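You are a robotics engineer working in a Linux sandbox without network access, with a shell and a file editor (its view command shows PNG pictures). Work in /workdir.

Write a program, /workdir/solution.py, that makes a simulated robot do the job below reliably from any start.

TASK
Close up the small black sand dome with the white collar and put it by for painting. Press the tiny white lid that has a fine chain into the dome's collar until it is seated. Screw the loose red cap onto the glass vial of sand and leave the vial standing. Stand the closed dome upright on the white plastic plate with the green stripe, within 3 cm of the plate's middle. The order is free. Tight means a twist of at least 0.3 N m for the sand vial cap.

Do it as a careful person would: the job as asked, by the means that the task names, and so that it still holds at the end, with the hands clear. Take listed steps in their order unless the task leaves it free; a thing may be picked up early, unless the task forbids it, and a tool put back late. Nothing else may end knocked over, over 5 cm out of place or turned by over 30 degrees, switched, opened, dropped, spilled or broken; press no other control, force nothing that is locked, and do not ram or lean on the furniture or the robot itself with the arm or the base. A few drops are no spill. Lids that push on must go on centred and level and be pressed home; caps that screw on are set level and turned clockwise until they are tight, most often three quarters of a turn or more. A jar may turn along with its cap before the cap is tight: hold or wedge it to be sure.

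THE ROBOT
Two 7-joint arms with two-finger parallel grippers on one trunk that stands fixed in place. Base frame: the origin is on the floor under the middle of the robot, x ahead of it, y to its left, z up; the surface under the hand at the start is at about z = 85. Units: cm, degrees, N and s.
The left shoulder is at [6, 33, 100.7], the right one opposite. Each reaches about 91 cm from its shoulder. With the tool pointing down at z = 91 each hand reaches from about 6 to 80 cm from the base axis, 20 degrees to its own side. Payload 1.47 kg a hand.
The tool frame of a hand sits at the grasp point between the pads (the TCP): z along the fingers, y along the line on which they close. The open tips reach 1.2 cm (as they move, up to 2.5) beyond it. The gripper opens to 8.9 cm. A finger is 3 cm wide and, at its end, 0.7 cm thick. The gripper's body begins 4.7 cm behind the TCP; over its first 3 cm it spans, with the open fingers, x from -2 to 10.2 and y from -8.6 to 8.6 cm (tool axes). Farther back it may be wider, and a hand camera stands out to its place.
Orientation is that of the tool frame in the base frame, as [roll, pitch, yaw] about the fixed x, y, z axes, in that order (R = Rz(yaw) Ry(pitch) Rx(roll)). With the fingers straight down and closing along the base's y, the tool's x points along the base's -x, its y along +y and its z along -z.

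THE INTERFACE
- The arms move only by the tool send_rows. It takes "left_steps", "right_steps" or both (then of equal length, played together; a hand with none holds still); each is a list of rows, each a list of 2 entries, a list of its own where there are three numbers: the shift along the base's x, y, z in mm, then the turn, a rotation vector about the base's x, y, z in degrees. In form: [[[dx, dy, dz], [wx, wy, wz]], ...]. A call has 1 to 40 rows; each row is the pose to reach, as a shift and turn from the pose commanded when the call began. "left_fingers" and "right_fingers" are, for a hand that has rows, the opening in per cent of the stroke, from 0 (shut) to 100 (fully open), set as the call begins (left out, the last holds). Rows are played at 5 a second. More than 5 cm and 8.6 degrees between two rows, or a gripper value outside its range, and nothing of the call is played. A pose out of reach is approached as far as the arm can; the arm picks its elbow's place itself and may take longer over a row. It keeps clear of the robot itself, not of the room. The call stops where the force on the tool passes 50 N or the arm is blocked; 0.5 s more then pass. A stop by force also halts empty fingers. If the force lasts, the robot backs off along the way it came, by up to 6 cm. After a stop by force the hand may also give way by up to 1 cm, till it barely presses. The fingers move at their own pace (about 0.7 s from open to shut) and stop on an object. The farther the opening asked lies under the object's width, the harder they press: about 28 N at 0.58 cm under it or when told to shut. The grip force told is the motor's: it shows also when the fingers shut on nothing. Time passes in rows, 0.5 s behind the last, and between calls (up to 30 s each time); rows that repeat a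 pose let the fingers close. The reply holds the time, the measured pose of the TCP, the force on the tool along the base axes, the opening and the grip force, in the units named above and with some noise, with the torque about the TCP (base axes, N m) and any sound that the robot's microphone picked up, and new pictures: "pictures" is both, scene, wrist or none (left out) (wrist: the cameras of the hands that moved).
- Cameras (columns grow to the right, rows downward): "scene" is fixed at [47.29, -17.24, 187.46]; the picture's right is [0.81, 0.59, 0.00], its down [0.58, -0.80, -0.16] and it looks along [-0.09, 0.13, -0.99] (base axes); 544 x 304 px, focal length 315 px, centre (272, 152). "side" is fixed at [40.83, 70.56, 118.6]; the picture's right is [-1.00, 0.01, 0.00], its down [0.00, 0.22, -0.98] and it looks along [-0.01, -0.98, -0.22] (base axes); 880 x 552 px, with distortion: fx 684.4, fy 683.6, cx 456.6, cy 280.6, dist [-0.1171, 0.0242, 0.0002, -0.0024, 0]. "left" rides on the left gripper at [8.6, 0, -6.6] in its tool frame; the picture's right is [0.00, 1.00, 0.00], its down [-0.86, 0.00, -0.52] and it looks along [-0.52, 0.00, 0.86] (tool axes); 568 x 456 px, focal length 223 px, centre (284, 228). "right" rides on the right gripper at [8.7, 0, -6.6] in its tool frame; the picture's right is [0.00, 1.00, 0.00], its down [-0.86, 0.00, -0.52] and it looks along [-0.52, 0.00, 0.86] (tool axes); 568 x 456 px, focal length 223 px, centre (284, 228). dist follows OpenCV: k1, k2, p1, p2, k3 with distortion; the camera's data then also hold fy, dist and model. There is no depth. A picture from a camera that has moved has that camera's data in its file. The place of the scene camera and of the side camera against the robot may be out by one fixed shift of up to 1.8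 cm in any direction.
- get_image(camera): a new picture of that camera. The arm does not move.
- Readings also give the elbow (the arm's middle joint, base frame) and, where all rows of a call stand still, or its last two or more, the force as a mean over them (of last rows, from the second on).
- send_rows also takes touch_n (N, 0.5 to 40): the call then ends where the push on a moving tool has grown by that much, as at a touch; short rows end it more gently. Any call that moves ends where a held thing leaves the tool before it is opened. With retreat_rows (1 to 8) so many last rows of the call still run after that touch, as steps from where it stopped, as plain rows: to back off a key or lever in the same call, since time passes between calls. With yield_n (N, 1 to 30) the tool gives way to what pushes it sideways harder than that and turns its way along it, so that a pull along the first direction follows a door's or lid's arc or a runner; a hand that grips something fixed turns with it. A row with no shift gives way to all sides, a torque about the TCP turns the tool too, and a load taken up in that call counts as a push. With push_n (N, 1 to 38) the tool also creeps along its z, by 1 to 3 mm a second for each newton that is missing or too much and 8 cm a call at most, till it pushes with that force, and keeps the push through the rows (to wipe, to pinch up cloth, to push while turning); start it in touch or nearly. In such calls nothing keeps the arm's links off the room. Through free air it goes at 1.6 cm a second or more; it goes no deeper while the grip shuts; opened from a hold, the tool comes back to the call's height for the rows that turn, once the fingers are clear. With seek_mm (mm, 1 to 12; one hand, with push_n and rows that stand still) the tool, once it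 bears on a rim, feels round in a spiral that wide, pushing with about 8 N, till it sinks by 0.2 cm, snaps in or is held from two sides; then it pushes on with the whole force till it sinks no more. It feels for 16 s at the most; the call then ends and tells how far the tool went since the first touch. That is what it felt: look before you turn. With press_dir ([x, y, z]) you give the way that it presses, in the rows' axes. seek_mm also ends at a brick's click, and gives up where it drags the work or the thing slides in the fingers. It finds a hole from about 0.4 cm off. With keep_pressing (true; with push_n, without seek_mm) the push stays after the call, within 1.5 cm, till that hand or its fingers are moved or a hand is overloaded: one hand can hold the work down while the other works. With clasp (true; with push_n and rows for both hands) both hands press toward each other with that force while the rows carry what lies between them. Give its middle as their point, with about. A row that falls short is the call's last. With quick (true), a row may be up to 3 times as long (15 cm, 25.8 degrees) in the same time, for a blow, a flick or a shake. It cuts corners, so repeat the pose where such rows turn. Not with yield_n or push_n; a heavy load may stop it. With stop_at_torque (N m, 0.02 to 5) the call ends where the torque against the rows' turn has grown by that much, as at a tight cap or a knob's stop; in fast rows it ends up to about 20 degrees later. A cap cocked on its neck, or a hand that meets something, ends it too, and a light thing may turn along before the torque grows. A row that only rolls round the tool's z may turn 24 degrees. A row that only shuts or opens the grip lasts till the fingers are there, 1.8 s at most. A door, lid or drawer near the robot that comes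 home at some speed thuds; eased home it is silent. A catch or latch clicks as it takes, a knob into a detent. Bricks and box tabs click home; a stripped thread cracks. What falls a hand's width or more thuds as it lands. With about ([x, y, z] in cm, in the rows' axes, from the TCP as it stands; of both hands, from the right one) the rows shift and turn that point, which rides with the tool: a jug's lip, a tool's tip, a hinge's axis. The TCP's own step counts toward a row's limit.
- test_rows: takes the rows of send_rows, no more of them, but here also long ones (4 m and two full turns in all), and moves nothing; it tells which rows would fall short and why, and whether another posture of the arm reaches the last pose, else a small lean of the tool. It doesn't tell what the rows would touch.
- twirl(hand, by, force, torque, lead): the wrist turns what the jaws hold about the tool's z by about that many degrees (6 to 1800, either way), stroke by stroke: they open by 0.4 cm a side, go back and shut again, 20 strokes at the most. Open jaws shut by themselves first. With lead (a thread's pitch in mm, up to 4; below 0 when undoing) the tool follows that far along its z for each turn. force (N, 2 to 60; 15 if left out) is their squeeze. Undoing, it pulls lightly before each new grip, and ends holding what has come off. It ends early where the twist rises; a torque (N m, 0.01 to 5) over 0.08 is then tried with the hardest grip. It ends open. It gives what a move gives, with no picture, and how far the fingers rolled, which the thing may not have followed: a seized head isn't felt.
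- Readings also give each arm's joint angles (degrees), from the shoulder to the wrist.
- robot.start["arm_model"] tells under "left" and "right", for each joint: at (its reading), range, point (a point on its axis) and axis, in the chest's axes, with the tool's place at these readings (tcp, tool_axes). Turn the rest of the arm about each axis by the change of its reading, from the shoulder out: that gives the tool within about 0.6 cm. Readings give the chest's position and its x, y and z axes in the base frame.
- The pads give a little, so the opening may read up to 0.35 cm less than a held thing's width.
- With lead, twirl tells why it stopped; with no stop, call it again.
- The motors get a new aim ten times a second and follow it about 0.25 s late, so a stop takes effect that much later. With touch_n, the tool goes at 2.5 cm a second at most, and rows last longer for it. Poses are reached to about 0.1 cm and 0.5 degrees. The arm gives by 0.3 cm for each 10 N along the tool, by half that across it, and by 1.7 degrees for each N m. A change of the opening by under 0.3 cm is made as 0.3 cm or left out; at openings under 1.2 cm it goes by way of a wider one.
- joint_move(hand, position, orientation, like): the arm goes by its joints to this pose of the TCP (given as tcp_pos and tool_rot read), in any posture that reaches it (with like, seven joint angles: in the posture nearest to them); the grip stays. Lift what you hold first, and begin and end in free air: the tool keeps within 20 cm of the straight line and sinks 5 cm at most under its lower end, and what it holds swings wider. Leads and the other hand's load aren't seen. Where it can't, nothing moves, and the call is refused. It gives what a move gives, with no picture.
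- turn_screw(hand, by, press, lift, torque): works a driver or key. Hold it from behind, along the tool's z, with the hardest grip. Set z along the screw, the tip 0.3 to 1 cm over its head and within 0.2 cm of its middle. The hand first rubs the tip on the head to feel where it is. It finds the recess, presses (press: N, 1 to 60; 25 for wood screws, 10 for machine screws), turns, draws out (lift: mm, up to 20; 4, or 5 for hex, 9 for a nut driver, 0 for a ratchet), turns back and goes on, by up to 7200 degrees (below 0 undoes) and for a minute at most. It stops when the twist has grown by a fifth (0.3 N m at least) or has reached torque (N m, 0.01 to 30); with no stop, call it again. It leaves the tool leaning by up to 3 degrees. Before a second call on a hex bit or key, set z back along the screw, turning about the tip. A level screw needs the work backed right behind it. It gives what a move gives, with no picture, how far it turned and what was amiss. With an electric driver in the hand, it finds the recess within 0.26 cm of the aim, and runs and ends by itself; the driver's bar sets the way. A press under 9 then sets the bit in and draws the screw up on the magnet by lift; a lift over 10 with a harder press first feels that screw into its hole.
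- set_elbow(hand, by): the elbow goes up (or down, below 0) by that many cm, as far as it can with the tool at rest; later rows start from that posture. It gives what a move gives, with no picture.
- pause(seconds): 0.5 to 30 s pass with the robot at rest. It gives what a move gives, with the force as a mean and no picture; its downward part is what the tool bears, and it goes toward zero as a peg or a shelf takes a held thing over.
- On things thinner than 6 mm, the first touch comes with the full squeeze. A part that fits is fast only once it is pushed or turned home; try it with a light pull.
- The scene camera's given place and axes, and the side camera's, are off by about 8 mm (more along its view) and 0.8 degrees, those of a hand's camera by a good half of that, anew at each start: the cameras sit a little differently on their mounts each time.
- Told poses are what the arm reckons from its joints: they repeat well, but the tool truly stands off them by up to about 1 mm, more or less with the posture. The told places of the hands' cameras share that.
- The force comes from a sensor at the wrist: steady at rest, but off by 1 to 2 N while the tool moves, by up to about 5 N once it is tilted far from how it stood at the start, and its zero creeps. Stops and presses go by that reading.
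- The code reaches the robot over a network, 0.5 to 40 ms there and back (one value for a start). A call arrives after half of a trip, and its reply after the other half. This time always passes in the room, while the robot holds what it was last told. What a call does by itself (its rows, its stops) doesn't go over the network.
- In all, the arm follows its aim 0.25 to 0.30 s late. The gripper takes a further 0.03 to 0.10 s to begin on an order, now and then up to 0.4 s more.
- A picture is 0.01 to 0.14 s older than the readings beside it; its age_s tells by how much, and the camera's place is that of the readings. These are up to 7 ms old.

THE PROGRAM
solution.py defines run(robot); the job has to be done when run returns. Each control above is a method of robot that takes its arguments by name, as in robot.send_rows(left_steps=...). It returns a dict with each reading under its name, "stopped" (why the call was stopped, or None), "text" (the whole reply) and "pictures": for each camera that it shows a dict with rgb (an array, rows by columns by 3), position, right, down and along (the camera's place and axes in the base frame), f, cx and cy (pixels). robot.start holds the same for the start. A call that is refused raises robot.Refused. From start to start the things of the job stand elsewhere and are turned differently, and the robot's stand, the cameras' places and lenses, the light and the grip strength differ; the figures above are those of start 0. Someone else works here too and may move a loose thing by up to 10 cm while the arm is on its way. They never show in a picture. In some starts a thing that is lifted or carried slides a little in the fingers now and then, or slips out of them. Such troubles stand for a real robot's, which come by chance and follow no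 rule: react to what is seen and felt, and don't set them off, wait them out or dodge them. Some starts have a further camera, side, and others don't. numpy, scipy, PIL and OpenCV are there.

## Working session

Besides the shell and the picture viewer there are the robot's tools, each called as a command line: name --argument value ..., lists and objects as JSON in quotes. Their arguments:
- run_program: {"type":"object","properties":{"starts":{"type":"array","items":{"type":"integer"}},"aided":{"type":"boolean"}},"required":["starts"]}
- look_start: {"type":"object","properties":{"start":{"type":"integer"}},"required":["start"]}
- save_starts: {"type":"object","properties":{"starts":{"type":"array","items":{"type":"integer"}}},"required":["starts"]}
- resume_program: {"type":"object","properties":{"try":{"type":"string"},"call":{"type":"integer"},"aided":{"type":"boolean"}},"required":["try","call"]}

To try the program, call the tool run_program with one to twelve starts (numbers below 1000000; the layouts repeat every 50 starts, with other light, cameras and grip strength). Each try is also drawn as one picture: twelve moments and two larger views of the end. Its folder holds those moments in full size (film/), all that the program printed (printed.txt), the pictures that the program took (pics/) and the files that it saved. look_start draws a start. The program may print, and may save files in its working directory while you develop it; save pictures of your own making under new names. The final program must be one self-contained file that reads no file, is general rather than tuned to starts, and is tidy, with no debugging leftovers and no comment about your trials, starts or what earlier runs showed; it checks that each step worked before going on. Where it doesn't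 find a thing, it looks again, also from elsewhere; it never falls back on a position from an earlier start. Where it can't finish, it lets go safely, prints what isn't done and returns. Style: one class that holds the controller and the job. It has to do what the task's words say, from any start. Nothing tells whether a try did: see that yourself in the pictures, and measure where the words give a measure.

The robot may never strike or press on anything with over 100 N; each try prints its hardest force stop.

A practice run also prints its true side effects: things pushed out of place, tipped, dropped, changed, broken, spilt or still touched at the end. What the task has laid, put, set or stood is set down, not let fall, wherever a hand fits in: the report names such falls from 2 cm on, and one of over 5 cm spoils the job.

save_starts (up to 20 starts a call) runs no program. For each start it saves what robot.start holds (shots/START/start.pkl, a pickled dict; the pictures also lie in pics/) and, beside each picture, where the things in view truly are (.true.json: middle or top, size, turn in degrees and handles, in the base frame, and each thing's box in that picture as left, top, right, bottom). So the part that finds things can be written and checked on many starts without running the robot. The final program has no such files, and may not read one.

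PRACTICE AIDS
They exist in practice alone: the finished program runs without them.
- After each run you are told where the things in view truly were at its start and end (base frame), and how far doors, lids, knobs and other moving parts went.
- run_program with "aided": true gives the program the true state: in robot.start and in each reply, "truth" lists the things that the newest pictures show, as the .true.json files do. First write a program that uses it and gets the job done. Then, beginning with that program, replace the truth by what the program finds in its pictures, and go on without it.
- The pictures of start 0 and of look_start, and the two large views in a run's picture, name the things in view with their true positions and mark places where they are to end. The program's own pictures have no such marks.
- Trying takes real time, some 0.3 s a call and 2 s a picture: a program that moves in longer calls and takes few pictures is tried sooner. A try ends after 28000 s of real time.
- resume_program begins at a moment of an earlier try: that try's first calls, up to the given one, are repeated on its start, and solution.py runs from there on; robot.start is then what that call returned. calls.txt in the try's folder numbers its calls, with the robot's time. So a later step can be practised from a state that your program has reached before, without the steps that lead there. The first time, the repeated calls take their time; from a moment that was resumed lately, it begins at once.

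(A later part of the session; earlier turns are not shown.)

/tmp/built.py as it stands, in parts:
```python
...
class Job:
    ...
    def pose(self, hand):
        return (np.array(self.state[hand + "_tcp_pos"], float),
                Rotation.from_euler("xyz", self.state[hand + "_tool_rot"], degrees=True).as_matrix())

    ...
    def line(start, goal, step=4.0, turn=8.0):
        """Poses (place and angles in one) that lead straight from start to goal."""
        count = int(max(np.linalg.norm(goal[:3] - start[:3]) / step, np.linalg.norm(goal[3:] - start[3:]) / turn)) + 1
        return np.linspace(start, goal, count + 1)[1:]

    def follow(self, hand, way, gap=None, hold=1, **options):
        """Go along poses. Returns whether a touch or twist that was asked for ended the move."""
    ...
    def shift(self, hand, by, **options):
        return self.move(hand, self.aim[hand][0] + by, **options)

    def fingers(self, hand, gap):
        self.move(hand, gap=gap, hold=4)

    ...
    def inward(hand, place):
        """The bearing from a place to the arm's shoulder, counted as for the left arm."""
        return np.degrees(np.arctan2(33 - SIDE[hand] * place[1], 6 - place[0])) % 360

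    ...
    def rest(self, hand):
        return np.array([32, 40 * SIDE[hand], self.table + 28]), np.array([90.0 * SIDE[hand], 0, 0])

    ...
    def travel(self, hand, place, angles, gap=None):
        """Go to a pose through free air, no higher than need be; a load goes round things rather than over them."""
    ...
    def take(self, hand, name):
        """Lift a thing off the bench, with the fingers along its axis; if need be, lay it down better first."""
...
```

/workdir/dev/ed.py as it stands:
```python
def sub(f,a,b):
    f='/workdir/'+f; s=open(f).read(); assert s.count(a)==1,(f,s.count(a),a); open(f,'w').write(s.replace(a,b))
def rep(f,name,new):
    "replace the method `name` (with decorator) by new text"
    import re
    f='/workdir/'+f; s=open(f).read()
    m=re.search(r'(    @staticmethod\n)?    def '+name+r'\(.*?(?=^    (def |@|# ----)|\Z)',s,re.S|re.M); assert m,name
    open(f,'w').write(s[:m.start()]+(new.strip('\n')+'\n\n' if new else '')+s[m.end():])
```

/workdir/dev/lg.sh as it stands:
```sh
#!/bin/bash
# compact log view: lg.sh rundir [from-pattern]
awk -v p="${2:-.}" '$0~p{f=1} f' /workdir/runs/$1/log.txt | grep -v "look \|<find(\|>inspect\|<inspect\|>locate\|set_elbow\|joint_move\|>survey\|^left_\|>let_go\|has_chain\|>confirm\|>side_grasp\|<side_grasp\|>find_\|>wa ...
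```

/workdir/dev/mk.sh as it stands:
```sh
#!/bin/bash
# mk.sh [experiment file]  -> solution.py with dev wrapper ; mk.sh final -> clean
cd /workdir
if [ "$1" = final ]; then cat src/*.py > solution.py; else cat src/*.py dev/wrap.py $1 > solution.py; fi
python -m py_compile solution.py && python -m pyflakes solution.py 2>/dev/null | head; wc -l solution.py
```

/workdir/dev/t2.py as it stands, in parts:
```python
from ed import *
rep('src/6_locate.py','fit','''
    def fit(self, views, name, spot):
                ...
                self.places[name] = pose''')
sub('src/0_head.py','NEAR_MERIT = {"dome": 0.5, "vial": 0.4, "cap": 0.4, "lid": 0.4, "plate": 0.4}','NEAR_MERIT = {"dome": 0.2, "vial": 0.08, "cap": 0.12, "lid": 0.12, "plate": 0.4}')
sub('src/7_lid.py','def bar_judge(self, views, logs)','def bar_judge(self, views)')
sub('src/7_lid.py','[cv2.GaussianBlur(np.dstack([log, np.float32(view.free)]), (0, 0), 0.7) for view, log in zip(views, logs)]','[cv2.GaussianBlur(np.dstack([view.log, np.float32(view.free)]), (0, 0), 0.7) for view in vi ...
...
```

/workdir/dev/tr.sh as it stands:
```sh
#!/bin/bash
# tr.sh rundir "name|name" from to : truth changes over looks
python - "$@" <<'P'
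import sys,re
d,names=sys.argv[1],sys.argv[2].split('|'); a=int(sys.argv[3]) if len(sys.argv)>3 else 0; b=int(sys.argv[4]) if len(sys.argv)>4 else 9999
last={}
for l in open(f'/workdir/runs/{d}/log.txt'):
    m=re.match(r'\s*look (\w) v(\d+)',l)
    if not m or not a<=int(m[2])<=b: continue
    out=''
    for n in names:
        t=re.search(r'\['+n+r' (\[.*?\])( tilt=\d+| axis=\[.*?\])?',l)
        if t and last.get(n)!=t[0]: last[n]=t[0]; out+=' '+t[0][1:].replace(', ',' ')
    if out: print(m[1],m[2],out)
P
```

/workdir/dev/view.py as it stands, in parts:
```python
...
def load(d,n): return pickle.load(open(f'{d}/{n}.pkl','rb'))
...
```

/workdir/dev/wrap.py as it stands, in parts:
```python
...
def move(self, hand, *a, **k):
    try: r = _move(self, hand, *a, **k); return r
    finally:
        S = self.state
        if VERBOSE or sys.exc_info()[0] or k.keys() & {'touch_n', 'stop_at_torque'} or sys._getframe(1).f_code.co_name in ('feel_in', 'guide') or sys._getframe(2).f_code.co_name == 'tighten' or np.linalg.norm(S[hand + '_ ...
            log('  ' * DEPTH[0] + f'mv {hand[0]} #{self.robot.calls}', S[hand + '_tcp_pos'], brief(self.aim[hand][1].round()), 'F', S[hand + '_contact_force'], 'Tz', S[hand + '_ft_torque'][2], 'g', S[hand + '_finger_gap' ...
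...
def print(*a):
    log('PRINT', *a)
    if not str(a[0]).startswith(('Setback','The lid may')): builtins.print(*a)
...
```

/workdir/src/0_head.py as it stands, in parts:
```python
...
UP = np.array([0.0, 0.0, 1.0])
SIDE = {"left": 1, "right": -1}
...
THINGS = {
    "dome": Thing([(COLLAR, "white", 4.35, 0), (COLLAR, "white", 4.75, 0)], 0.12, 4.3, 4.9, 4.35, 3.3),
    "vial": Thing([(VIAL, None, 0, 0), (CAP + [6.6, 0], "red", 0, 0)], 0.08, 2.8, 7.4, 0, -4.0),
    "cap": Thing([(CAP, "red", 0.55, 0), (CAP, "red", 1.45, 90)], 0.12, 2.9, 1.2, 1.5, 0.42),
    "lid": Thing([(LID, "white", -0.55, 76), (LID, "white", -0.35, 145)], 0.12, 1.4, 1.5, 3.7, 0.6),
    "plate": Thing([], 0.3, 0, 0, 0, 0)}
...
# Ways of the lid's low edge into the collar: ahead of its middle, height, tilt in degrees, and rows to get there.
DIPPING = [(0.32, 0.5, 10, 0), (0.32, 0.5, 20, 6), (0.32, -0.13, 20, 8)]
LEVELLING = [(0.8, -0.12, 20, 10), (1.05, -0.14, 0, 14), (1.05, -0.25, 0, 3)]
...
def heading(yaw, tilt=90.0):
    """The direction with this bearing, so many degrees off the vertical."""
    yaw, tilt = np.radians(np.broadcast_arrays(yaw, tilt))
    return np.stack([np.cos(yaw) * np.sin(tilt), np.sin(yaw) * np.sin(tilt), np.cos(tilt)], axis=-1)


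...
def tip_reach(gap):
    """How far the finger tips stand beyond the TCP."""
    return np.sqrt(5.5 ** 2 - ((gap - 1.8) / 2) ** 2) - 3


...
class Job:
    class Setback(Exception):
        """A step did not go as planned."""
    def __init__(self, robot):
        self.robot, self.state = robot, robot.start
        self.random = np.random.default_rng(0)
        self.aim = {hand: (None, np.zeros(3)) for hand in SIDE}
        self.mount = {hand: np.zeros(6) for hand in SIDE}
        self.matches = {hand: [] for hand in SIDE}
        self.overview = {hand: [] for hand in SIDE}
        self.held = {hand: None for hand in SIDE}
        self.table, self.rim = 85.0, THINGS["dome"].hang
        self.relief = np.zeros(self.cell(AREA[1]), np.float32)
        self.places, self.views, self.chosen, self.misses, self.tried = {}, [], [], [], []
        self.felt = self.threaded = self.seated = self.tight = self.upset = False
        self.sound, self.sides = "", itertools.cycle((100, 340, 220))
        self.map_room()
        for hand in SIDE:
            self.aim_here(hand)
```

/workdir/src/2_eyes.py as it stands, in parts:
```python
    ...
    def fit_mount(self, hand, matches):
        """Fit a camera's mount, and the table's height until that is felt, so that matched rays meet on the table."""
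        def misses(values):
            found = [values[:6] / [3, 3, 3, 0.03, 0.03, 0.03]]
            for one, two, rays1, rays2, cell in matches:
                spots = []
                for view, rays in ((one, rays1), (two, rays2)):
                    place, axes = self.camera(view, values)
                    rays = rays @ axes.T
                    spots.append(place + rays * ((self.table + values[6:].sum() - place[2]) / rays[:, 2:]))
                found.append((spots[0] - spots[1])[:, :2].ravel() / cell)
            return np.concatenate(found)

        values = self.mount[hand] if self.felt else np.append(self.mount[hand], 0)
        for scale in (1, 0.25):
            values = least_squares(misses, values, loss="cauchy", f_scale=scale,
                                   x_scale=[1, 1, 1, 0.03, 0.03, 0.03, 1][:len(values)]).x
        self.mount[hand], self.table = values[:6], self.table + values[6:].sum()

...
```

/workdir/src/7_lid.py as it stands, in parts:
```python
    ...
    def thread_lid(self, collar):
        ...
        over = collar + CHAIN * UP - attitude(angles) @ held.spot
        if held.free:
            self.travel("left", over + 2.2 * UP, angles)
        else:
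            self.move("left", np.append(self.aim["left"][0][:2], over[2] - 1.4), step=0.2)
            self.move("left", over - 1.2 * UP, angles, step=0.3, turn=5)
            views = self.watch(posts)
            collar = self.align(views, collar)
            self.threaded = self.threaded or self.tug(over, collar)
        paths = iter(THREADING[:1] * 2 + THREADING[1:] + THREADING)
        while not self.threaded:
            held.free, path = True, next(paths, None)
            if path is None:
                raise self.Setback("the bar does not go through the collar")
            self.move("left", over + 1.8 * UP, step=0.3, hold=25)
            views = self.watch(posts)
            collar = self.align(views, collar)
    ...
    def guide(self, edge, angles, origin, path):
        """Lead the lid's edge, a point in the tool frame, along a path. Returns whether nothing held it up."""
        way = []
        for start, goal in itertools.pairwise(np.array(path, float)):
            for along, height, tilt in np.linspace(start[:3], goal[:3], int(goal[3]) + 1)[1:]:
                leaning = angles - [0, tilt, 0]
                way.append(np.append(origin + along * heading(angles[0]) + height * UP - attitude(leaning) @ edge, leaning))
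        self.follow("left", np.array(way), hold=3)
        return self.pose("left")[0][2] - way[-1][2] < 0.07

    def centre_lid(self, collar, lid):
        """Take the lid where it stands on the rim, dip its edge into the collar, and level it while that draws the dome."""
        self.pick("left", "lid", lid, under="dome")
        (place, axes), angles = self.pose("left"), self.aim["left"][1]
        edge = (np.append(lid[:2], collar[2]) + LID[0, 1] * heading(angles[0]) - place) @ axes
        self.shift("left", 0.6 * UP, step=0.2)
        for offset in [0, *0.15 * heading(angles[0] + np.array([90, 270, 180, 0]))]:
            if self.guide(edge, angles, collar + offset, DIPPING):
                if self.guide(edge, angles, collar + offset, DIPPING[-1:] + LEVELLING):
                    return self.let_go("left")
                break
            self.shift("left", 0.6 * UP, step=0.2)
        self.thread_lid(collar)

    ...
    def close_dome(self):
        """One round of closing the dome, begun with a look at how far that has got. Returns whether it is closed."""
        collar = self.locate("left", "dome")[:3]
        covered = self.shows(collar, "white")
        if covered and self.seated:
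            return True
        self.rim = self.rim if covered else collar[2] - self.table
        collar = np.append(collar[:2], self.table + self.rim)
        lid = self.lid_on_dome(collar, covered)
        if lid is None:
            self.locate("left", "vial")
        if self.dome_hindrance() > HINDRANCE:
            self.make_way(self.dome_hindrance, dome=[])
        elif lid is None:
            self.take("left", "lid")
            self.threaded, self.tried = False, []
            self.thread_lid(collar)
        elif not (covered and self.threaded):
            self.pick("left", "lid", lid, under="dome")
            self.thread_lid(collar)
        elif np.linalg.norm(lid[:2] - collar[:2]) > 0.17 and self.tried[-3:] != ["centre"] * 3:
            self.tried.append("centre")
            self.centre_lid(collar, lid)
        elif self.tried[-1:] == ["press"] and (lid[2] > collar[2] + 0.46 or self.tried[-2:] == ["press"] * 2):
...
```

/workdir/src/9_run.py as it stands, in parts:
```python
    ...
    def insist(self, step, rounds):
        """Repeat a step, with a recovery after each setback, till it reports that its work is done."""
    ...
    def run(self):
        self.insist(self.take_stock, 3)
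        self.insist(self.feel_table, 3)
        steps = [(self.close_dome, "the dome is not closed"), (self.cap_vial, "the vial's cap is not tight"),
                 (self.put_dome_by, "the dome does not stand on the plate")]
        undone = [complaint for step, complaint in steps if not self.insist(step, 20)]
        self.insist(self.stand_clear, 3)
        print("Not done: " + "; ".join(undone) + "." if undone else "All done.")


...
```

```bash
cd /workdir; dev/lg.sh 053_start79 ">feel_table" 230 | head -12 | grep -v "^ *!"; dev/lg.sh 053_start78 ">stand_lid" 120 | grep -v "<choose\|dome_hindrance\|shows\|>pick\|^ *!\|unwind\|recover" | head -48; dev/tr.sh 053_start78 "lid|dome" 78 300
```

```text
>feel_table() #27 t=69
 >free_spots(left,[56.11 11.2 89.35]) #27 t=69
 <free_spots = (([47. -3. 84.94],-3.33),([44. -3. 84.94],-3.17),([47. -6. 84.94],-2.87),([44. -6. 84.94],-2.72)..)
 <choose(left,0,(([47. -3. 87.94],[138.72],-3.33),([44. -3. 87.94],[136.55],-3.17),([47. -6. 87.94],[136.43],-2.87),([44. -6. 87.94],[134.26],-2.72)..)) = ([47. -3. 87.94],[138.72],-3.33)
 mv l #28 [43.1, 8.22, 96.68] [126. -0. 0.] F [0.2, -0.2, -0.1] Tz 0.0 g 0.0 23.0 [-13 -6 45 122 5 63 -24] [47. -3. 90.9 138.7] clock: 103.9
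l
PRINT Setback: the left hand fell short
>recover() #28 t=104
 >unwind(right) #28 t=104
 >unwind(left) #30 t=110
>feel_table() #30 t=110
 >stand_lid((<v84>,<v86>,<v87>),[45.14 8.08 89.67]) #87 t=260
 climb ([45.15 8.14 91.74 -170.21 8.42],0.42)
 mv l #89 [45.29, 9.89, 91.76] [280. 13. -16.] F [-0.8, -0.6, 0.1] Tz 0.04 g 1.4 18.3 stop 
<close_dome = False
>close_dome() #91 t=270
 <locate = [45.19 8.1 89.7]
 <lid_on_dome = [45.1 8.45 90.38 75.4 0. ]
 >centre_lid([45.19 8.1 89.67],[45.1 8.45 90.38 75.4 0. ]) #100 t=288
 mv l #102 [45.11, 8.46, 92.86] [149. -0. 0.] F [-0.4, 0.1, -0.1] Tz 0.02 g 1.92 0.0 
 mv l #103 [45.11, 8.45, 92.49] [149. -0. 0.] F [-0.2, 0.0, -0.1] Tz 0.01 g 1.92 0.1 
 holds lid False 1.25 0.5
PRINT Setback: the fingers missed the lid
>close_dome() #106 t=307
 <locate = [45.19 8.09 89.69]
 <lid_on_dome = [45.09 8.55 90.37 64.13 0. ]
 >centre_lid([45.19 8.09 89.67],[45.09 8.55 90.37 64.13 0. ]) #114 t=323
 mv l #116 [45.09, 8.57, 92.89] [143. -0. 0.] F [-0.2, 0.1, -0.3] Tz 0.0 g 1.96 0.0 
 mv l #117 [45.1, 8.59, 92.49] [143. -0. 0.] F [-0.3, -0.2, 0.0] Tz 0.02 g 1.96 0.0 
 holds lid False 1.2 0.9
PRINT Setback: the fingers missed the lid
>close_dome() #120 t=343
 <locate = [45.2 8.16 89.68]
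 <lid_on_dome = [45.13 8.64 90.35 63.51 0. ]
 >centre_lid([45.2 8.16 89.67],[45.13 8.64 90.35 63.51 0. ]) #128 t=359
 mv l #130 [45.1, 8.65, 92.89] [155. -0. 0.] F [-0.4, -0.3, -0.2] Tz 0.02 g 1.96 0.0 
 mv l #131 [45.14, 8.63, 92.44] [155. -0. 0.] F [-0.3, -0.2, 0.4] Tz 0.01 g 1.96 0.2 
 holds lid False 1.16 0.1
PRINT Setback: the fingers missed the lid
>close_dome() #134 t=379
 <locate = [45.23 8.21 89.69]
 <lid_on_dome = [45.17 8.71 90.36 109.15 0. ]
 >press_lid([45.23 8.21 89.67]) #142 t=396
 mv l #145 [45.25, 8.21, 93.05] [148. -0. -0.] F [-0.2, 0.3, 1.3] Tz 0.01 g 0.0 22.6 stop 
 mv l #148 [45.4, 7.9, 93.04] [147. -0. 0.] F [-0.9, -0.2, 2.4] Tz 0.01 g 0.0 22.7 stop 
 mv l #151 [45.52, 7.49, 92.73] [147. -1. -0.] F [-0.2, -0.1, 0.2] Tz 0.01 g 0.0 23.3 stop 
 mv l #154 [45.23, 8.24, 92.87] [148. -0. 0.] F [-0.4, 0.0, 0.7] Tz 0.01 g 0.0 23.0 stop 
<close_dome = False
>close_dome() #155 t=433
 <locate = [45.53 8.73 89.75]
<close_dome = True
>cap_vial() #163 t=449
 <locate = [39.75 -17.85 85.19]
 >take(right,cap) #172 t=465
 <locate = [51.07 -12.97 85.96]
 mv r #181 [51.12, -12.99, 88.39] [-155. -0. 0.] F [-0.5, -0.4, 0.3] Tz 0.01 g 4.05 0.2 
 mv r #182 [51.12, -12.99, 87.99] [-155. -0. 0.] F [-0.4, -0.3, 0.5] Tz 0.01 g 4.05 0.1 
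 holds cap True 2.93 17.5
 >hold_vial([39.75 -17.85 85.19],[39.53 -16.32 89.21],[98.17 -75. 0. ]) #185 t=503
r 78  lid [45.1 8.1 91.1] tilt=8 dome [45.0 8.0 87.2] tilt=0
r 80  lid [45.1 8.1 91.6] tilt=8 dome [45.0 8.0 87.3] tilt=2
r 82  lid [45.0 8.1 91.7] tilt=8 dome [45.0 8.0 87.4] tilt=2
r 84  lid [45.1 8.1 91.1] tilt=8 dome [45.1 8.0 87.2] tilt=0
r 86  lid [45.1 8.2 91.1] tilt=8
l 94  lid [45.0 8.4 89.8] tilt=0 dome [45.0 8.0 87.2] tilt=0
l 108  lid [45.0 8.5 89.8] tilt=0
l 122  lid [45.0 8.6 89.8] tilt=0 dome [45.1 8.0 87.2] tilt=0
l 136  lid [45.1 8.7 89.8] tilt=0 dome [45.1 8.1 87.2] tilt=0
l 157  lid [45.4 8.6 89.6] tilt=25 dome [45.4 8.7 87.2] tilt=0
r 291  lid [36.0 8.8 89.6] tilt=1 dome [36.0 8.7 87.5] tilt=1
```

```bash
cd /workdir; dev/lg.sh 053_start78 ">feel_table" 260 | head -7 | grep -v "^ *!"; python - <<'E'
import glob,pickle
print([ (d[-3:],round(pickle.load(open(d+'/state.pkl','rb'))['table'],2)) for d in sorted(glob.glob('/workdir/runs/05[03]_start*'))])
E
```

```text
>feel_table() #25 t=67
 >free_spots(left,[45.17 8.1 89.28]) #25 t=67
 <free_spots = (([56. 9. 84.83],-3.78),([47. -3. 84.83],-3.56),([41. -6. 84.83],-3.04),([44. -3. 84.83],-2.98)..)
 <choose(left,0,(([56. 9. 87.83],[154.36],-3.78),([47. -3. 87.83],[138.72],-3.56),([41. -6. 87.83],[131.91],-3.04),([44. -3. 87.83],[136.55],-2.98)..)) = ([56. 9. 87.83],[154.36],-3.78)
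 mv l #27 [56.03, 9.02, 88.32] [154. 0. 0.] F [0.0, -0.2, 0.4] Tz -0.01 g 0.0 22.3 
 mv l #28 [56.02, 9.0, 87.8] [154. 0. -0.] F [-0.1, 0.1, 0.7] Tz -0.01 g 0.0 22.1 stop 
<feel_table = True
[('t68', np.float64(85.0)), ('t69', np.float64(85.0)), ('t72', np.float64(84.99)), ('t73', np.float64(85.03)), ('t74', np.float64(85.03)), ('t75', np.float64(85.01)), ('t76', np.float64(85.01)), ('t77', np.float64(85.04)), ('100', np.float64(85.03)), ('101', np.float64(85.02)), ('102', np.float64(85.0)), ('103', np.float64(85.08)), ('104', np.float64(84.94)), ('106', np.float64(85.02)), ('t78', np.float64(85.37)), ('t79', np.float64(84.99))]
```

```bash
cd /workdir/dev; cat > t.py <<'E'
from ed import *
rep('src/6_locate.py','feel_table','')
sub('src/9_run.py','''        self.insist(self.feel_table, 3)
''','')
sub('src/0_head.py','''self.table, self.rim = 85.0, THINGS["dome"].hang''','''self.table, self.rim = 85.0, None''')
sub('src/0_head.py','self.felt = self.threaded','self.threaded')
sub('src/2_eyes.py','self.mount[hand] if self.felt else','self.mount[hand] if self.rim else')
sub('src/2_eyes.py',"and the table's height until that is felt,","and the table's height until a touch has told it,")
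sub('src/0_head.py','DIPPING = [(0.32, 0.5, 10, 0), (0.32, 0.5, 20, 6), (0.32, -0.13, 20, 8)]','DIPPING = [(0.32, 0.5, 20, 0), (0.32, -0.13, 20, 8)]')
sub('src/7_lid.py','''        self.follow("left", np.array(way), hold=3)
''','''        self.follow("left", np.vstack([self.line(np.concatenate(self.aim["left"]), way[0], 0.2, 3), way]), hold=3)
''')
sub('src/7_lid.py','''        self.shift("left", 0.6 * UP, step=0.2)
        for offset in [0, *0.15 * heading(angles[0] + np.array([90, 270, 180, 0]))]:
            if self''','''        for offset in [0, *0.15 * heading(angles[0] + np.array([90, 270, 180, 0]))]:
            self.shift("left", 0.6 * UP, step=0.2)
            if self''')
sub('src/7_lid.py','''                break
            self.shift("left", 0.6 * UP, step=0.2)
''','''                break
''')
rep('src/7_lid.py','press_lid','''
    def push_down(self, collar, force):
        """Come down on the dome with the shut fingers. Returns how high over the collar their tips came to rest."""
        level, angles = collar + tip_reach(0) * UP, np.array([self.inward("left", collar), 0, 0])
        self.travel("left", level + 2.6 * UP, angles, 0)
        touched = self.move("left", level + 1.6 * UP, step=0.4, touch_n=4, hold=3)
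        if touched or not self.move("left", level - (0.6 + force / 15) * UP, step=0.08, touch_n=force):
            raise self.Setback("the dome is not where it was")
        height = self.pose("left")[0][2] - level[2]
        self.shift("left", 2.6 * UP, step=0.8)
        return height

    def feel_collar(self, collar):
        """Touch the open collar, and correct by that the heights that the pictures give."""
        error = self.push_down(collar, 2)
        if abs(error) > 0.4:
            raise self.Setback("the collar is not as high as it looks")
        self.table, self.rim = self.table + error, collar[2] + error
        for hand in SIDE:
            self.fit_mount(hand, self.matches[hand])
        return collar + error * UP

    def press_lid(self, collar):
        """Press the lid till it snaps in, and feel whether it then stands as low as a seated one."""
        for force in (12, 20, 30):
            self.push_down(collar, force)
            if "snap" in self.sound:
                break
        self.seated = 0.5 < self.push_down(collar, 2) < 0.85 and ("snap" in self.sound or self.tried[-2:] == ["press"] * 2)
''')
sub('src/7_lid.py','''        self.rim = self.rim if covered else collar[2] - self.table
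        collar = np.append(collar[:2], self.table + self.rim)
''','''        if covered and self.rim:
            collar = np.append(collar[:2], self.rim)
''')
sub('src/7_lid.py','''        elif lid is None:
            self.take("left", "lid")''','''        elif lid is None:
            collar = self.feel_collar(collar)
            self.take("left", "lid")''')
E
python t.py; cd ..; dev/mk.sh; sed -n '/def guide/,/def put_dome_by/p' src/7_lid.py
```

```text
1399 solution.py
    def guide(self, edge, angles, origin, path):
        """Lead the lid's edge, a point in the tool frame, along a path. Returns whether nothing held it up."""
        way = []
        for start, goal in itertools.pairwise(np.array(path, float)):
            for along, height, tilt in np.linspace(start[:3], goal[:3], int(goal[3]) + 1)[1:]:
                leaning = angles - [0, tilt, 0]
                way.append(np.append(origin + along * heading(angles[0]) + height * UP - attitude(leaning) @ edge, leaning))
        self.follow("left", np.vstack([self.line(np.concatenate(self.aim["left"]), way[0], 0.2, 3), way]), hold=3)
        return self.pose("left")[0][2] - way[-1][2] < 0.07

    def centre_lid(self, collar, lid):
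        """Take the lid where it stands on the rim, dip its edge into the collar, and level it while that draws the dome."""
        self.pick("left", "lid", lid, under="dome")
        (place, axes), angles = self.pose("left"), self.aim["left"][1]
        edge = (np.append(lid[:2], collar[2]) + LID[0, 1] * heading(angles[0]) - place) @ axes
        for offset in [0, *0.15 * heading(angles[0] + np.array([90, 270, 180, 0]))]:
            self.shift("left", 0.6 * UP, step=0.2)
            if self.guide(edge, angles, collar + offset, DIPPING):
                if self.guide(edge, angles, collar + offset, DIPPING[-1:] + LEVELLING):
                    return self.let_go("left")
                break
        self.thread_lid(collar)

    def push_down(self, collar, force):
        """Come down on the dome with the shut fingers. Returns how high over the collar their tips came to rest."""
        level, angles = collar + tip_reach(0) * UP, np.array([self.inward("left", collar), 0, 0])
        self.travel("left", level + 2.6 * UP, angles, 0)
        touched = self.move("left", level + 1.6 * UP, step=0.4, touch_n=4, hold=3)
        if touched or not self.move("left", level - (0.6 + force / 15) * UP, step=0.08, touch_n=force):
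            raise self.Setback("the dome is not where it was")
        height = self.pose("left")[0][2] - level[2]
        self.shift("left", 2.6 * UP, step=0.8)
        return height

    def feel_collar(self, collar):
        """Touch the open collar, and correct by that the heights that the pictures give."""
        error = self.push_down(collar, 2)
        if abs(error) > 0.4:
            raise self.Setback("the collar is not as high as it looks")
        self.table, self.rim = self.table + error, collar[2] + error
        for hand in SIDE:
            self.fit_mount(hand, self.matches[hand])
        return collar + error * UP

    def press_lid(self, collar):
        """Press the lid till it snaps in, and feel whether it then stands as low as a seated one."""
        for force in (12, 20, 30):
            self.push_down(collar, force)
            if "snap" in self.sound:
                break
        self.seated = 0.5 < self.push_down(collar, 2) < 0.85 and ("snap" in self.sound or self.tried[-2:] == ["press"] * 2)

    def close_dome(self):
        """One round of closing the dome, begun with a look at how far that has got. Returns whether it is closed."""
        collar = self.locate("left", "dome")[:3]
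        covered = self.shows(collar, "white")
        if covered and self.seated:
            return True
        if covered and self.rim:
            collar = np.append(collar[:2], self.rim)
        lid = self.lid_on_dome(collar, covered)
        if lid is None:
            self.locate("left", "vial")
        if self.dome_hindrance() > HINDRANCE:
            self.make_way(self.dome_hindrance, dome=[])
        elif lid is None:
            collar = self.feel_collar(collar)
            self.take("left", "lid")
            self.threaded, self.tried = False, []
            self.thread_lid(collar)
        elif not (covered and self.threaded):
            self.pick("left", "lid", lid, under="dome")
            self.thread_lid(collar)
        elif np.linalg.norm(lid[:2] - collar[:2]) > 0.17 and self.tried[-3:] != ["centre"] * 3:
            self.tried.append("centre")
            self.centre_lid(collar, lid)
        elif self.tried[-1:] == ["press"] and (lid[2] > collar[2] + 0.46 or self.tried[-2:] == ["press"] * 2):
            self.tried.append("lift")
            self.pick("left", "lid", np.append(lid[:2], [collar[2] + 0.55, 0, 0]), "dome", [50 + next(self.sides) / 2])
            self.thread_lid(collar)
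        else:
            self.tried.append("press")
            self.press_lid(collar)
        return False

    def put_dome_by(self):
```

```bash
cd /workdir; sed -i 's|(0.6 + force / 15)|(0.6 + force / 25)|' src/7_lid.py; dev/mk.sh
```

```text
1399 solution.py
```

run_program --starts '[78,79,105,107,108,109,110,111]' --aided true

```text
start 78: the program ran to its end; ended at 677 s after 271 calls; force stops 0; side effects: none; picture: runs/054_start78/film.png
truly, at the start (base frame, cm): sand dome middle [45.0, 8.0, 87.2], turned 62.0 degrees; sand vial middle [39.6, -17.9, 88.3], turned 61.0 degrees; styrene plate middle [35.8, 8.7, 85.2], turned -108.0 degrees; sand vial cap middle [51.0, -13.0, 85.5], turned -90.0 degrees; pin vice middle [56.7, -5.3, 85.4], turned 84.0 degrees; fine paint brush middle [59.9, -17.3, 85.3], turned 82.0 degrees; ruled memo pad middle [64.7, 23.5, 85.2], turned -128.0 degrees; soft dusting brush middle [64.5, -19.0, 85.5], turned 96.0 degrees; steam dome middle [69.4, 20.6, 89.4], turned -124.0 degrees; engine black jar lid middle [70.0, -8.0, 88.8], turned -90.0 degrees; red marking pen middle [63.7, 32.6, 85.3], turned 136.0 degrees; engine black paint jar middle [70.0, -8.0, 87.0], turned -90.0 degrees; chained dome lid middle [68.6, 26.3, 86.0], turned 19.0 degrees; sanding block middle [61.0, -35.0, 86.5], turned -82.0 degrees; glue cap middle [72.2, 28.7, 92.0], turned -78.0 degrees; needle file middle [56.7, 43.5, 85.1], turned -86.0 degrees
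truly, at the end (base frame, cm): sand dome middle [35.9, 8.8, 87.5], turned 64.0 degrees; sand vial middle [39.8, -17.8, 88.3], turned 62.0 degrees; styrene plate middle [35.8, 8.7, 85.2], turned -108.0 degrees; sand vial cap middle [39.8, -17.8, 91.4], turned -95.0 degrees; needle file middle [56.7, 43.5, 85.1], turned -86.0 degrees; sanding block middle [61.0, -35.0, 86.5], turned -82.0 degrees; lid blank middle [58.0, 54.0, 85.5], turned -90.0 degrees; silicone lid mould middle [63.0, 45.0, 86.6], turned -90.0 degrees; red marking pen middle [63.7, 32.6, 85.3], turned 136.0 degrees; lid blank middle [59.5, 58.5, 85.5], turned -90.0 degrees; bench rag middle [64.3, -52.3, 85.1], its own corners [[56.7, -44.6, 85.1], [57.8, -60.4, 85.2], [71.5, -59.7, 85.1], [70.4, -44.0, 85.1]], 100% lying open; raw lid casting middle [58.0, 63.5, 85.7], turned -90.0 degrees; fine paint brush middle [59.9, -17.3, 85.3], turned 82.0 degrees
truly, parts that move: smokebox door turns from 0 (shut) to 100 (open) degrees: 0 at the start, 0 to 0 on the way, 0 at the end; near coupling rod turns from 0 (shut) to 360 (open) degrees: 0 at the start, 0 to 0 on the way, 0 at the end; first driving wheels turns from 0 (shut) to 360 (open) degrees: -0 at the start, -0 to -0 on the way, -0 at the end; lid chain toggle turns from 0 (shut) to 110 (open) degrees: -9.2 at the start, -36 to 9.4 on the way, -3.5 at the end; parts box lid turns from 0 (shut) to 105 (open) degrees: -0 at the start, -0 to -0 on the way, -0 at the end; first lid chain link turns from 0 (shut) to 110 (open) degrees: -48.5 at the start, -63.4 to -48.5 on the way, -48.5 at the end; bench lamp switch turns from -24 (shut) to 24 (open) degrees: 24 at the start, 24 to 24 on the way, 24 at the end
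All done.

start 79: the program ran to its end; ended at 733 s after 293 calls; force stops 0; side effects: none; picture: runs/054_start79/film.png
truly, at the start (base frame, cm): sand dome middle [56.2, 11.1, 87.2], turned 106.0 degrees; sand vial middle [48.4, -20.7, 88.3], turned -62.0 degrees; styrene plate middle [42.5, 11.6, 85.2], turned -81.0 degrees; sand vial cap middle [56.0, -13.0, 85.5], turned -90.0 degrees; brass wire offcut middle [61.0, 6.5, 85.2], turned -88.0 degrees; pin vice middle [61.7, -5.3, 85.4], turned 84.0 degrees; fine paint brush middle [64.9, -17.4, 85.3], turned 82.0 degrees; ruled memo pad middle [69.7, 23.5, 85.2], turned -128.0 degrees; soft dusting brush middle [69.5, -19.0, 85.5], turned 96.0 degrees; steam dome middle [74.4, 20.6, 89.4], turned -124.0 degrees
truly, at the end (base frame, cm): sand dome middle [42.6, 11.6, 87.5], turned 106.0 degrees; sand vial middle [48.3, -20.7, 88.3], turned -62.0 degrees; styrene plate middle [42.6, 11.6, 85.2], turned -81.0 degrees; sand vial cap middle [48.3, -20.7, 91.4], turned -86.0 degrees; chained dome lid middle [42.5, 11.6, 89.5], turned -114.0 degrees; needle file middle [61.7, 43.5, 85.1], turned -86.0 degrees; sanding block middle [66.0, -35.0, 86.5], turned -82.0 degrees; lid blank middle [63.0, 54.0, 85.5], turned -90.0 degrees
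truly, parts that move: lid chain toggle turns from 0 (shut) to 110 (open) degrees: -9.2 at the start, -31.8 to 10.7 on the way, 7.8 at the end; near coupling rod turns from 0 (shut) to 360 (open) degrees: 0 at the start, 0 to 0 on the way, 0 at the end; parts box lid turns from 0 (shut) to 105 (open) degrees: -0 at the start, -0 to -0 on the way, -0 at the end; first lid chain link turns from 0 (shut) to 110 (open) degrees: -37.4 at the start, -37.4 to -37.3 on the way, -37.3 at the end; bench lamp switch turns from -24 (shut) to 24 (open) degrees: 24 at the start, 24 to 24 on the way, 24 at the end
All done.

start 105: the program ran to its end; ended at 721 s after 285 calls; force stops 0; side effects: none; picture: runs/054_start105/film.png
truly, at the start (base frame, cm): sand dome middle [57.2, -5.8, 87.2], turned 63.0 degrees; sand vial middle [51.2, -13.2, 88.3], turned -29.0 degrees; styrene plate middle [44.3, -27.5, 85.2], turned -175.0 degrees; sand vial cap middle [56.0, -23.0, 85.5], turned -90.0 degrees; brass wire offcut middle [61.0, -3.5, 85.2], turned -88.0 degrees; pin vice middle [61.7, -15.3, 85.4], turned 84.0 degrees; fine paint brush middle [64.9, -27.4, 85.3], turned 82.0 degrees; ruled memo pad middle [69.7, 13.5, 85.2], turned -128.0 degrees; needle file middle [61.7, 33.5, 85.1], turned -86.0 degrees; red marking pen middle [68.7, 22.6, 85.3], turned 136.0 degrees; steam dome middle [74.4, 10.6, 89.4], turned -124.0 degrees; soft dusting brush middle [69.5, -29.0, 85.5], turned 96.0 degrees; sanding block middle [66.0, -45.0, 86.5], turned -82.0 degrees; chained dome lid middle [73.6, 16.3, 86.0], turned 19.0 degrees; small parts bag middle [72.4, 21.4, 85.2]; glue cap middle [77.2, 18.7, 92.0], turned -78.0 degrees
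truly, at the end (base frame, cm): sand dome middle [44.3, -27.6, 87.5], turned 69.0 degrees; sand vial middle [51.2, -13.2, 88.3], turned -28.0 degrees; styrene plate middle [44.3, -27.5, 85.2], turned -175.0 degrees; chained dome lid middle [44.3, -27.5, 89.5], turned -115.0 degrees; sand vial cap middle [51.2, -13.2, 91.4], turned -70.0 degrees; needle file middle [61.7, 33.5, 85.1], turned -86.0 degrees; lid blank middle [63.0, 44.0, 85.5], turned -90.0 degrees; sanding block middle [66.0, -45.0, 86.5], turned -82.0 degrees; lid blank middle [64.5, 48.5, 85.5], turned -90.0 degrees; raw lid casting middle [63.0, 53.5, 85.7], turned -90.0 degrees; fine paint brush middle [64.9, -27.4, 85.3], turned 82.0 degrees
truly, parts that move: lid chain toggle turns from 0 (shut) to 110 (open) degrees: -9.2 at the start, -107.8 to 14.4 on the way, -5.6 at the end; leading wheels turns from 0 (shut) to 360 (open) degrees: -0 at the start, -0 to -0 on the way, -0 at the end; smokebox door turns from 0 (shut) to 100 (open) degrees: 0 at the start, 0 to 0 on the way, 0 at the end; parts box lid turns from 0 (shut) to 105 (open) degrees: -0 at the start, -0 to -0 on the way, -0 at the end
All done.

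start 107: the program ran to its end; ended at 758 s after 324 calls; force stops 0; side effects: none; picture: runs/054_start107/film.png
truly, at the start (base frame, cm): sand dome middle [46.4, -1.7, 87.2], turned -150.0 degrees; sand vial middle [47.5, 5.9, 88.3], turned 42.0 degrees; styrene plate middle [47.7, -21.4, 85.2], turned -87.0 degrees; sand vial cap middle [56.0, -18.0, 85.5], turned -90.0 degrees; brass wire offcut middle [61.0, 1.5, 85.2], turned -88.0 degrees; pin vice middle [61.7, -10.3, 85.4], turned 84.0 degrees; fine paint brush middle [64.9, -22.4, 85.3], turned 82.0 degrees
truly, at the end (base frame, cm): sand dome middle [47.6, -21.3, 87.5], turned -126.0 degrees; sand vial middle [47.3, 5.8, 88.3], turned 42.0 degrees; styrene plate middle [47.7, -21.4, 85.2], turned -87.0 degrees; chained dome lid middle [47.6, -21.4, 89.5], turned -86.0 degrees; needle file middle [61.7, 38.5, 85.1], turned -86.0 degrees; lid blank middle [63.0, 49.0, 85.5], turned -90.0 degrees; sanding block middle [66.0, -40.0, 86.5], turned -82.0 degrees; sand vial cap middle [47.3, 5.8, 91.4], turned -74.0 degrees; lid blank middle [64.5, 53.5, 85.5], turned -90.0 degrees; silicone lid mould middle [68.0, 40.0, 86.6], turned -90.0 degrees
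truly, parts that move: first driving wheels turns from 0 (shut) to 360 (open) degrees: -0 at the start, -0 to -0 on the way, -0 at the end; lid chain toggle turns from 0 (shut) to 110 (open) degrees: -9.2 at the start, -33 to 110 on the way, 90.7 at the end; parts box lid turns from 0 (shut) to 105 (open) degrees: -0 at the start, -0 to -0 on the way, -0 at the end; first lid chain link turns from 0 (shut) to 110 (open) degrees: -39.1 at the start, -39.1 to -38.9 on the way, -38.9 at the end
All done.

start 108: the program ran to its end; ended at 757 s after 301 calls; force stops 0; side effects: none; picture: runs/054_start108/film.png
truly, at the start (base frame, cm): sand dome middle [38.4, -0.3, 87.2], turned 150.0 degrees; sand vial middle [45.3, 1.3, 88.3], turned -165.0 degrees; styrene plate middle [33.8, -26.3, 85.2], turned 89.0 degrees; brass wire offcut middle [56.0, -3.5, 85.2], turned -88.0 degrees; sand vial cap middle [51.0, -23.0, 85.5], turned -90.0 degrees; needle file middle [56.7, 33.5, 85.1], turned -86.0 degrees; ruled memo pad middle [64.7, 13.5, 85.2], turned -128.0 degrees; red marking pen middle [63.7, 22.6, 85.3], turned 136.0 degrees; steam dome middle [69.4, 10.6, 89.4], turned -124.0 degrees; lid chain toggle middle [66.9, 15.5, 85.6], turned to -9.2 degrees (shut 0.0, open 110.0); chained dome lid middle [68.6, 16.3, 86.0], turned 19.0 degrees; glue cap middle [72.2, 18.7, 92.0], turned -78.0 degrees; small parts bag middle [67.4, 21.4, 85.2]; pin vice middle [56.7, -15.3, 85.4], turned 84.0 degrees; silicone lid mould middle [63.0, 35.0, 86.6], turned -90.0 degrees; glue bottle middle [72.2, 18.7, 89.1], turned -78.0 degrees
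truly, at the end (base frame, cm): sand dome middle [33.8, -26.4, 87.5], turned 142.0 degrees; sand vial middle [45.3, 1.3, 88.3], turned -165.0 degrees; styrene plate middle [33.8, -26.3, 85.2], turned 89.0 degrees; chained dome lid middle [33.8, -26.4, 89.5], turned -118.0 degrees; lid chain toggle middle [33.7, -26.5, 86.5], turned to 0.1 degrees (shut 0.0, open 110.0); needle file middle [56.7, 33.5, 85.1], turned -86.0 degrees; lid blank middle [58.0, 44.0, 85.5], turned -90.0 degrees; sanding block middle [61.0, -45.0, 86.5], turned -82.0 degrees; lid blank middle [59.5, 48.5, 85.5], turned -90.0 degrees; raw lid casting middle [58.0, 53.5, 85.7], turned -90.0 degrees; fine paint brush middle [60.0, -27.3, 85.3], turned 82.0 degrees; silicone lid mould middle [63.0, 35.0, 86.6], turned -90.0 degrees; raw lid casting middle [59.5, 57.5, 85.7], turned -90.0 degrees; soft dusting brush middle [64.5, -29.0, 85.5], turned 96.0 degrees; pin vice middle [56.7, -15.3, 85.4], turned 84.0 degrees
truly, parts that move: lid chain toggle turns from 0 (shut) to 110 (open) degrees: -9.2 at the start, -13 to 26.7 on the way, 0.1 at the end; parts box lid turns from 0 (shut) to 105 (open) degrees: -0 at the start, -0 to -0 on the way, -0 at the end; leading wheels turns from 0 (shut) to 360 (open) degrees: -0 at the start, -0 to -0 on the way, -0 at the end; smokebox door turns from 0 (shut) to 100 (open) degrees: 0 at the start, 0 to 0 on the way, 0 at the end
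All done.

start 109: the program ran to its end; ended at 2081 s after 786 calls; force stops 0; side effects: none; picture: runs/054_start109/film.png
truly, at the start (base frame, cm): sand dome middle [38.9, 7.4, 87.2], turned -53.0 degrees; sand vial middle [51.8, -17.5, 88.3], turned -66.0 degrees; styrene plate middle [46.0, -33.7, 85.2], turned -55.0 degrees; sand vial cap middle [51.0, -23.0, 85.5], turned -90.0 degrees; pin vice middle [56.7, -15.3, 85.4], turned 84.0 degrees; fine paint brush middle [59.9, -27.3, 85.3], turned 82.0 degrees; ruled memo pad middle [64.7, 13.5, 85.2], turned -128.0 degrees; needle file middle [56.7, 33.5, 85.1], turned -86.0 degrees; steam dome middle [69.4, 10.6, 89.4], turned -124.0 degrees; red marking pen middle [63.7, 22.6, 85.3], turned 136.0 degrees; soft dusting brush middle [64.5, -29.0, 85.5], turned 96.0 degrees; glue cap middle [72.2, 18.7, 92.0], turned -78.0 degrees; chained dome lid middle [68.6, 16.3, 86.0], turned 19.0 degrees; engine black jar lid middle [70.0, -18.0, 88.8], turned -90.0 degrees; small parts bag middle [67.4, 21.4, 85.2]
truly, at the end (base frame, cm): sand dome middle [46.1, -33.8, 87.5], turned -47.0 degrees; sand vial middle [51.6, -17.6, 88.3], turned -67.0 degrees; styrene plate middle [46.0, -33.7, 85.2], turned -54.0 degrees; chained dome lid middle [46.1, -33.9, 89.5], turned -163.0 degrees; sand vial cap middle [51.6, -17.6, 91.4], turned 142.0 degrees; needle file middle [56.7, 33.5, 85.1], turned -86.0 degrees; lid blank middle [58.0, 44.0, 85.5], turned -90.0 degrees; sanding block middle [61.0, -45.0, 86.5], turned -82.0 degrees; lid blank middle [59.5, 48.5, 85.5], turned -90.0 degrees; raw lid casting middle [58.0, 53.5, 85.7], turned -90.0 degrees; fine paint brush middle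 [59.9, -27.3, 85.3], turned 82.0 degrees; silicone lid mould middle [63.0, 35.0, 86.6], turned -90.0 degrees; raw lid casting middle [59.5, 57.5, 85.7], turned -90.0 degrees; part-a bottle cap middle [71.5, 45.0, 95.8], turned -80.0 degrees; soft dusting brush middle [64.5, -29.0, 85.5], turned 96.0 degrees; pin vice middle [56.7, -15.3, 85.4], turned 84.0 degrees
truly, parts that move: parts box lid turns from 0 (shut) to 105 (open) degrees: -0 at the start, -0 to -0 on the way, -0 at the end; lid chain toggle turns from 0 (shut) to 110 (open) degrees: -9.2 at the start, -18.9 to 59.4 on the way, 0.7 at the end; locomotive bell turns from 0 (shut) to 50 (open) degrees: 0 at the start, 0 to 0 on the way, 0 at the end; leading wheels turns from 0 (shut) to 360 (open) degrees: -0 at the start, -0 to -0 on the way, -0 at the end; smokebox door turns from 0 (shut) to 100 (open) degrees: 0 at the start, 0 to 0 on the way, 0 at the end
All done.

start 110: the program ran to its end; ended at 734 s after 297 calls; force stops 0; side effects: none; picture: runs/054_start110/film.png
truly, at the start (base frame, cm): sand dome middle [49.4, 4.7, 87.2], turned 146.0 degrees; sand vial middle [53.0, -12.8, 88.3], turned 22.0 degrees; styrene plate middle [50.4, -31.8, 85.2], turned -170.0 degrees; sand vial cap middle [56.0, -23.0, 85.5], turned -90.0 degrees; needle file middle [61.7, 33.5, 85.1], turned -86.0 degrees; ruled memo pad middle [69.7, 13.5, 85.2], turned -128.0 degrees; red marking pen middle [68.7, 22.6, 85.3], turned 136.0 degrees; steam dome middle [74.4, 10.6, 89.4], turned -124.0 degrees; pin vice middle [61.7, -15.3, 85.4], turned 84.0 degrees
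truly, at the end (base frame, cm): sand dome middle [50.8, -31.3, 87.5], turned 160.0 degrees; sand vial middle [53.2, -12.7, 88.3], turned 22.0 degrees; styrene plate middle [50.7, -31.3, 85.2], turned -169.0 degrees; chained dome lid middle [50.8, -31.2, 89.5], turned -104.0 degrees; sand vial cap middle [53.2, -12.7, 91.4], turned -176.0 degrees; needle file middle [61.7, 33.5, 85.1], turned -86.0 degrees; lid blank middle [63.0, 44.0, 85.5], turned -90.0 degrees; lid blank middle [64.5, 48.5, 85.5], turned -90.0 degrees; sanding block middle [66.0, -45.0, 86.5], turned -82.0 degrees; raw lid casting middle [63.0, 53.5, 85.7], turned -90.0 degrees; fine paint brush middle [64.9, -27.4, 85.3], turned 82.0 degrees
truly, parts that move: lid chain toggle turns from 0 (shut) to 110 (open) degrees: -9.2 at the start, -42.6 to 16.6 on the way, -40.6 at the end; smokebox door turns from 0 (shut) to 100 (open) degrees: 0 at the start, 0 to 0 on the way, 0 at the end; leading wheels turns from 0 (shut) to 360 (open) degrees: -0 at the start, -0 to -0 on the way, -0 at the end; parts box lid turns from 0 (shut) to 105 (open) degrees: -0 at the start, -0 to -0 on the way, -0 at the end; first lid chain link turns from 0 (shut) to 110 (open) degrees: -42 at the start, -44.5 to -42 on the way, -42 at the end
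All done.

start 111: the program ran to its end; ended at 1007 s after 426 calls; force stops 0; side effects: none; picture: runs/054_start111/film.png
truly, at the start (base frame, cm): sand dome middle [39.6, -3.4, 87.2], turned 10.0 degrees; sand vial middle [47.6, -8.1, 88.3], turned -149.0 degrees; styrene plate middle [36.7, -29.1, 85.2], turned 84.0 degrees; sand vial cap middle [51.0, -23.0, 85.5], turned -90.0 degrees; brass wire offcut middle [56.0, -3.5, 85.2], turned -88.0 degrees; fine paint brush middle [59.9, -27.3, 85.3], turned 82.0 degrees; pin vice middle [56.7, -15.3, 85.4], turned 84.0 degrees; ruled memo pad middle [64.7, 13.5, 85.2], turned -128.0 degrees; needle file middle [56.7, 33.5, 85.1], turned -86.0 degrees; red marking pen middle [63.7, 22.6, 85.3], turned 136.0 degrees; steam dome middle [69.4, 10.6, 89.4], turned -124.0 degrees; soft dusting brush middle [64.5, -29.0, 85.5], turned 96.0 degrees; sanding block middle [61.0, -45.0, 86.5], turned -82.0 degrees; chained dome lid middle [68.6, 16.3, 86.0], turned 19.0 degrees; glue cap middle [72.2, 18.7, 92.0], turned -78.0 degrees; small parts bag middle [67.4, 21.4, 85.2]
truly, at the end (base frame, cm): sand dome middle [36.6, -29.2, 87.5], turned 28.0 degrees; sand vial middle [47.4, -8.1, 88.3], turned -151.0 degrees; styrene plate middle [36.7, -29.1, 85.2], turned 84.0 degrees; chained dome lid middle [36.7, -29.2, 89.5], turned -163.0 degrees; needle file middle [56.7, 33.5, 85.1], turned -86.0 degrees; lid blank middle [58.0, 44.0, 85.5], turned -90.0 degrees; sanding block middle [61.0, -45.0, 86.5], turned -82.0 degrees; lid blank middle [59.5, 48.5, 85.5], turned -90.0 degrees; raw lid casting middle [58.0, 53.5, 85.7], turned -90.0 degrees; fine paint brush middle [59.9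, -27.3, 85.3], turned 82.0 degrees; silicone lid mould middle [63.0, 35.0, 86.6], turned -90.0 degrees; sand vial cap middle [47.4, -8.1, 91.4], turned 168.0 degrees; raw lid casting middle [59.5, 57.5, 85.7], turned -90.0 degrees; part-a bottle cap middle [71.5, 45.0, 95.8], turned -80.0 degrees; soft dusting brush middle [64.5, -29.0, 85.5], turned 96.0 degrees; pin vice middle [56.7, -15.3, 85.4], turned 84.0 degrees
truly, parts that move: parts box lid turns from 0 (shut) to 105 (open) degrees: -0 at the start, -0 to -0 on the way, -0 at the end; lid chain toggle turns from 0 (shut) to 110 (open) degrees: -9.2 at the start, -37.6 to 20.3 on the way, -2 at the end; smokebox door turns from 0 (shut) to 100 (open) degrees: 0 at the start, 0 to 0 on the way, 0 at the end; leading wheels turns from 0 (shut) to 360 (open) degrees: -0 at the start, -0 to -0 on the way, -0 at the end
All done.
```

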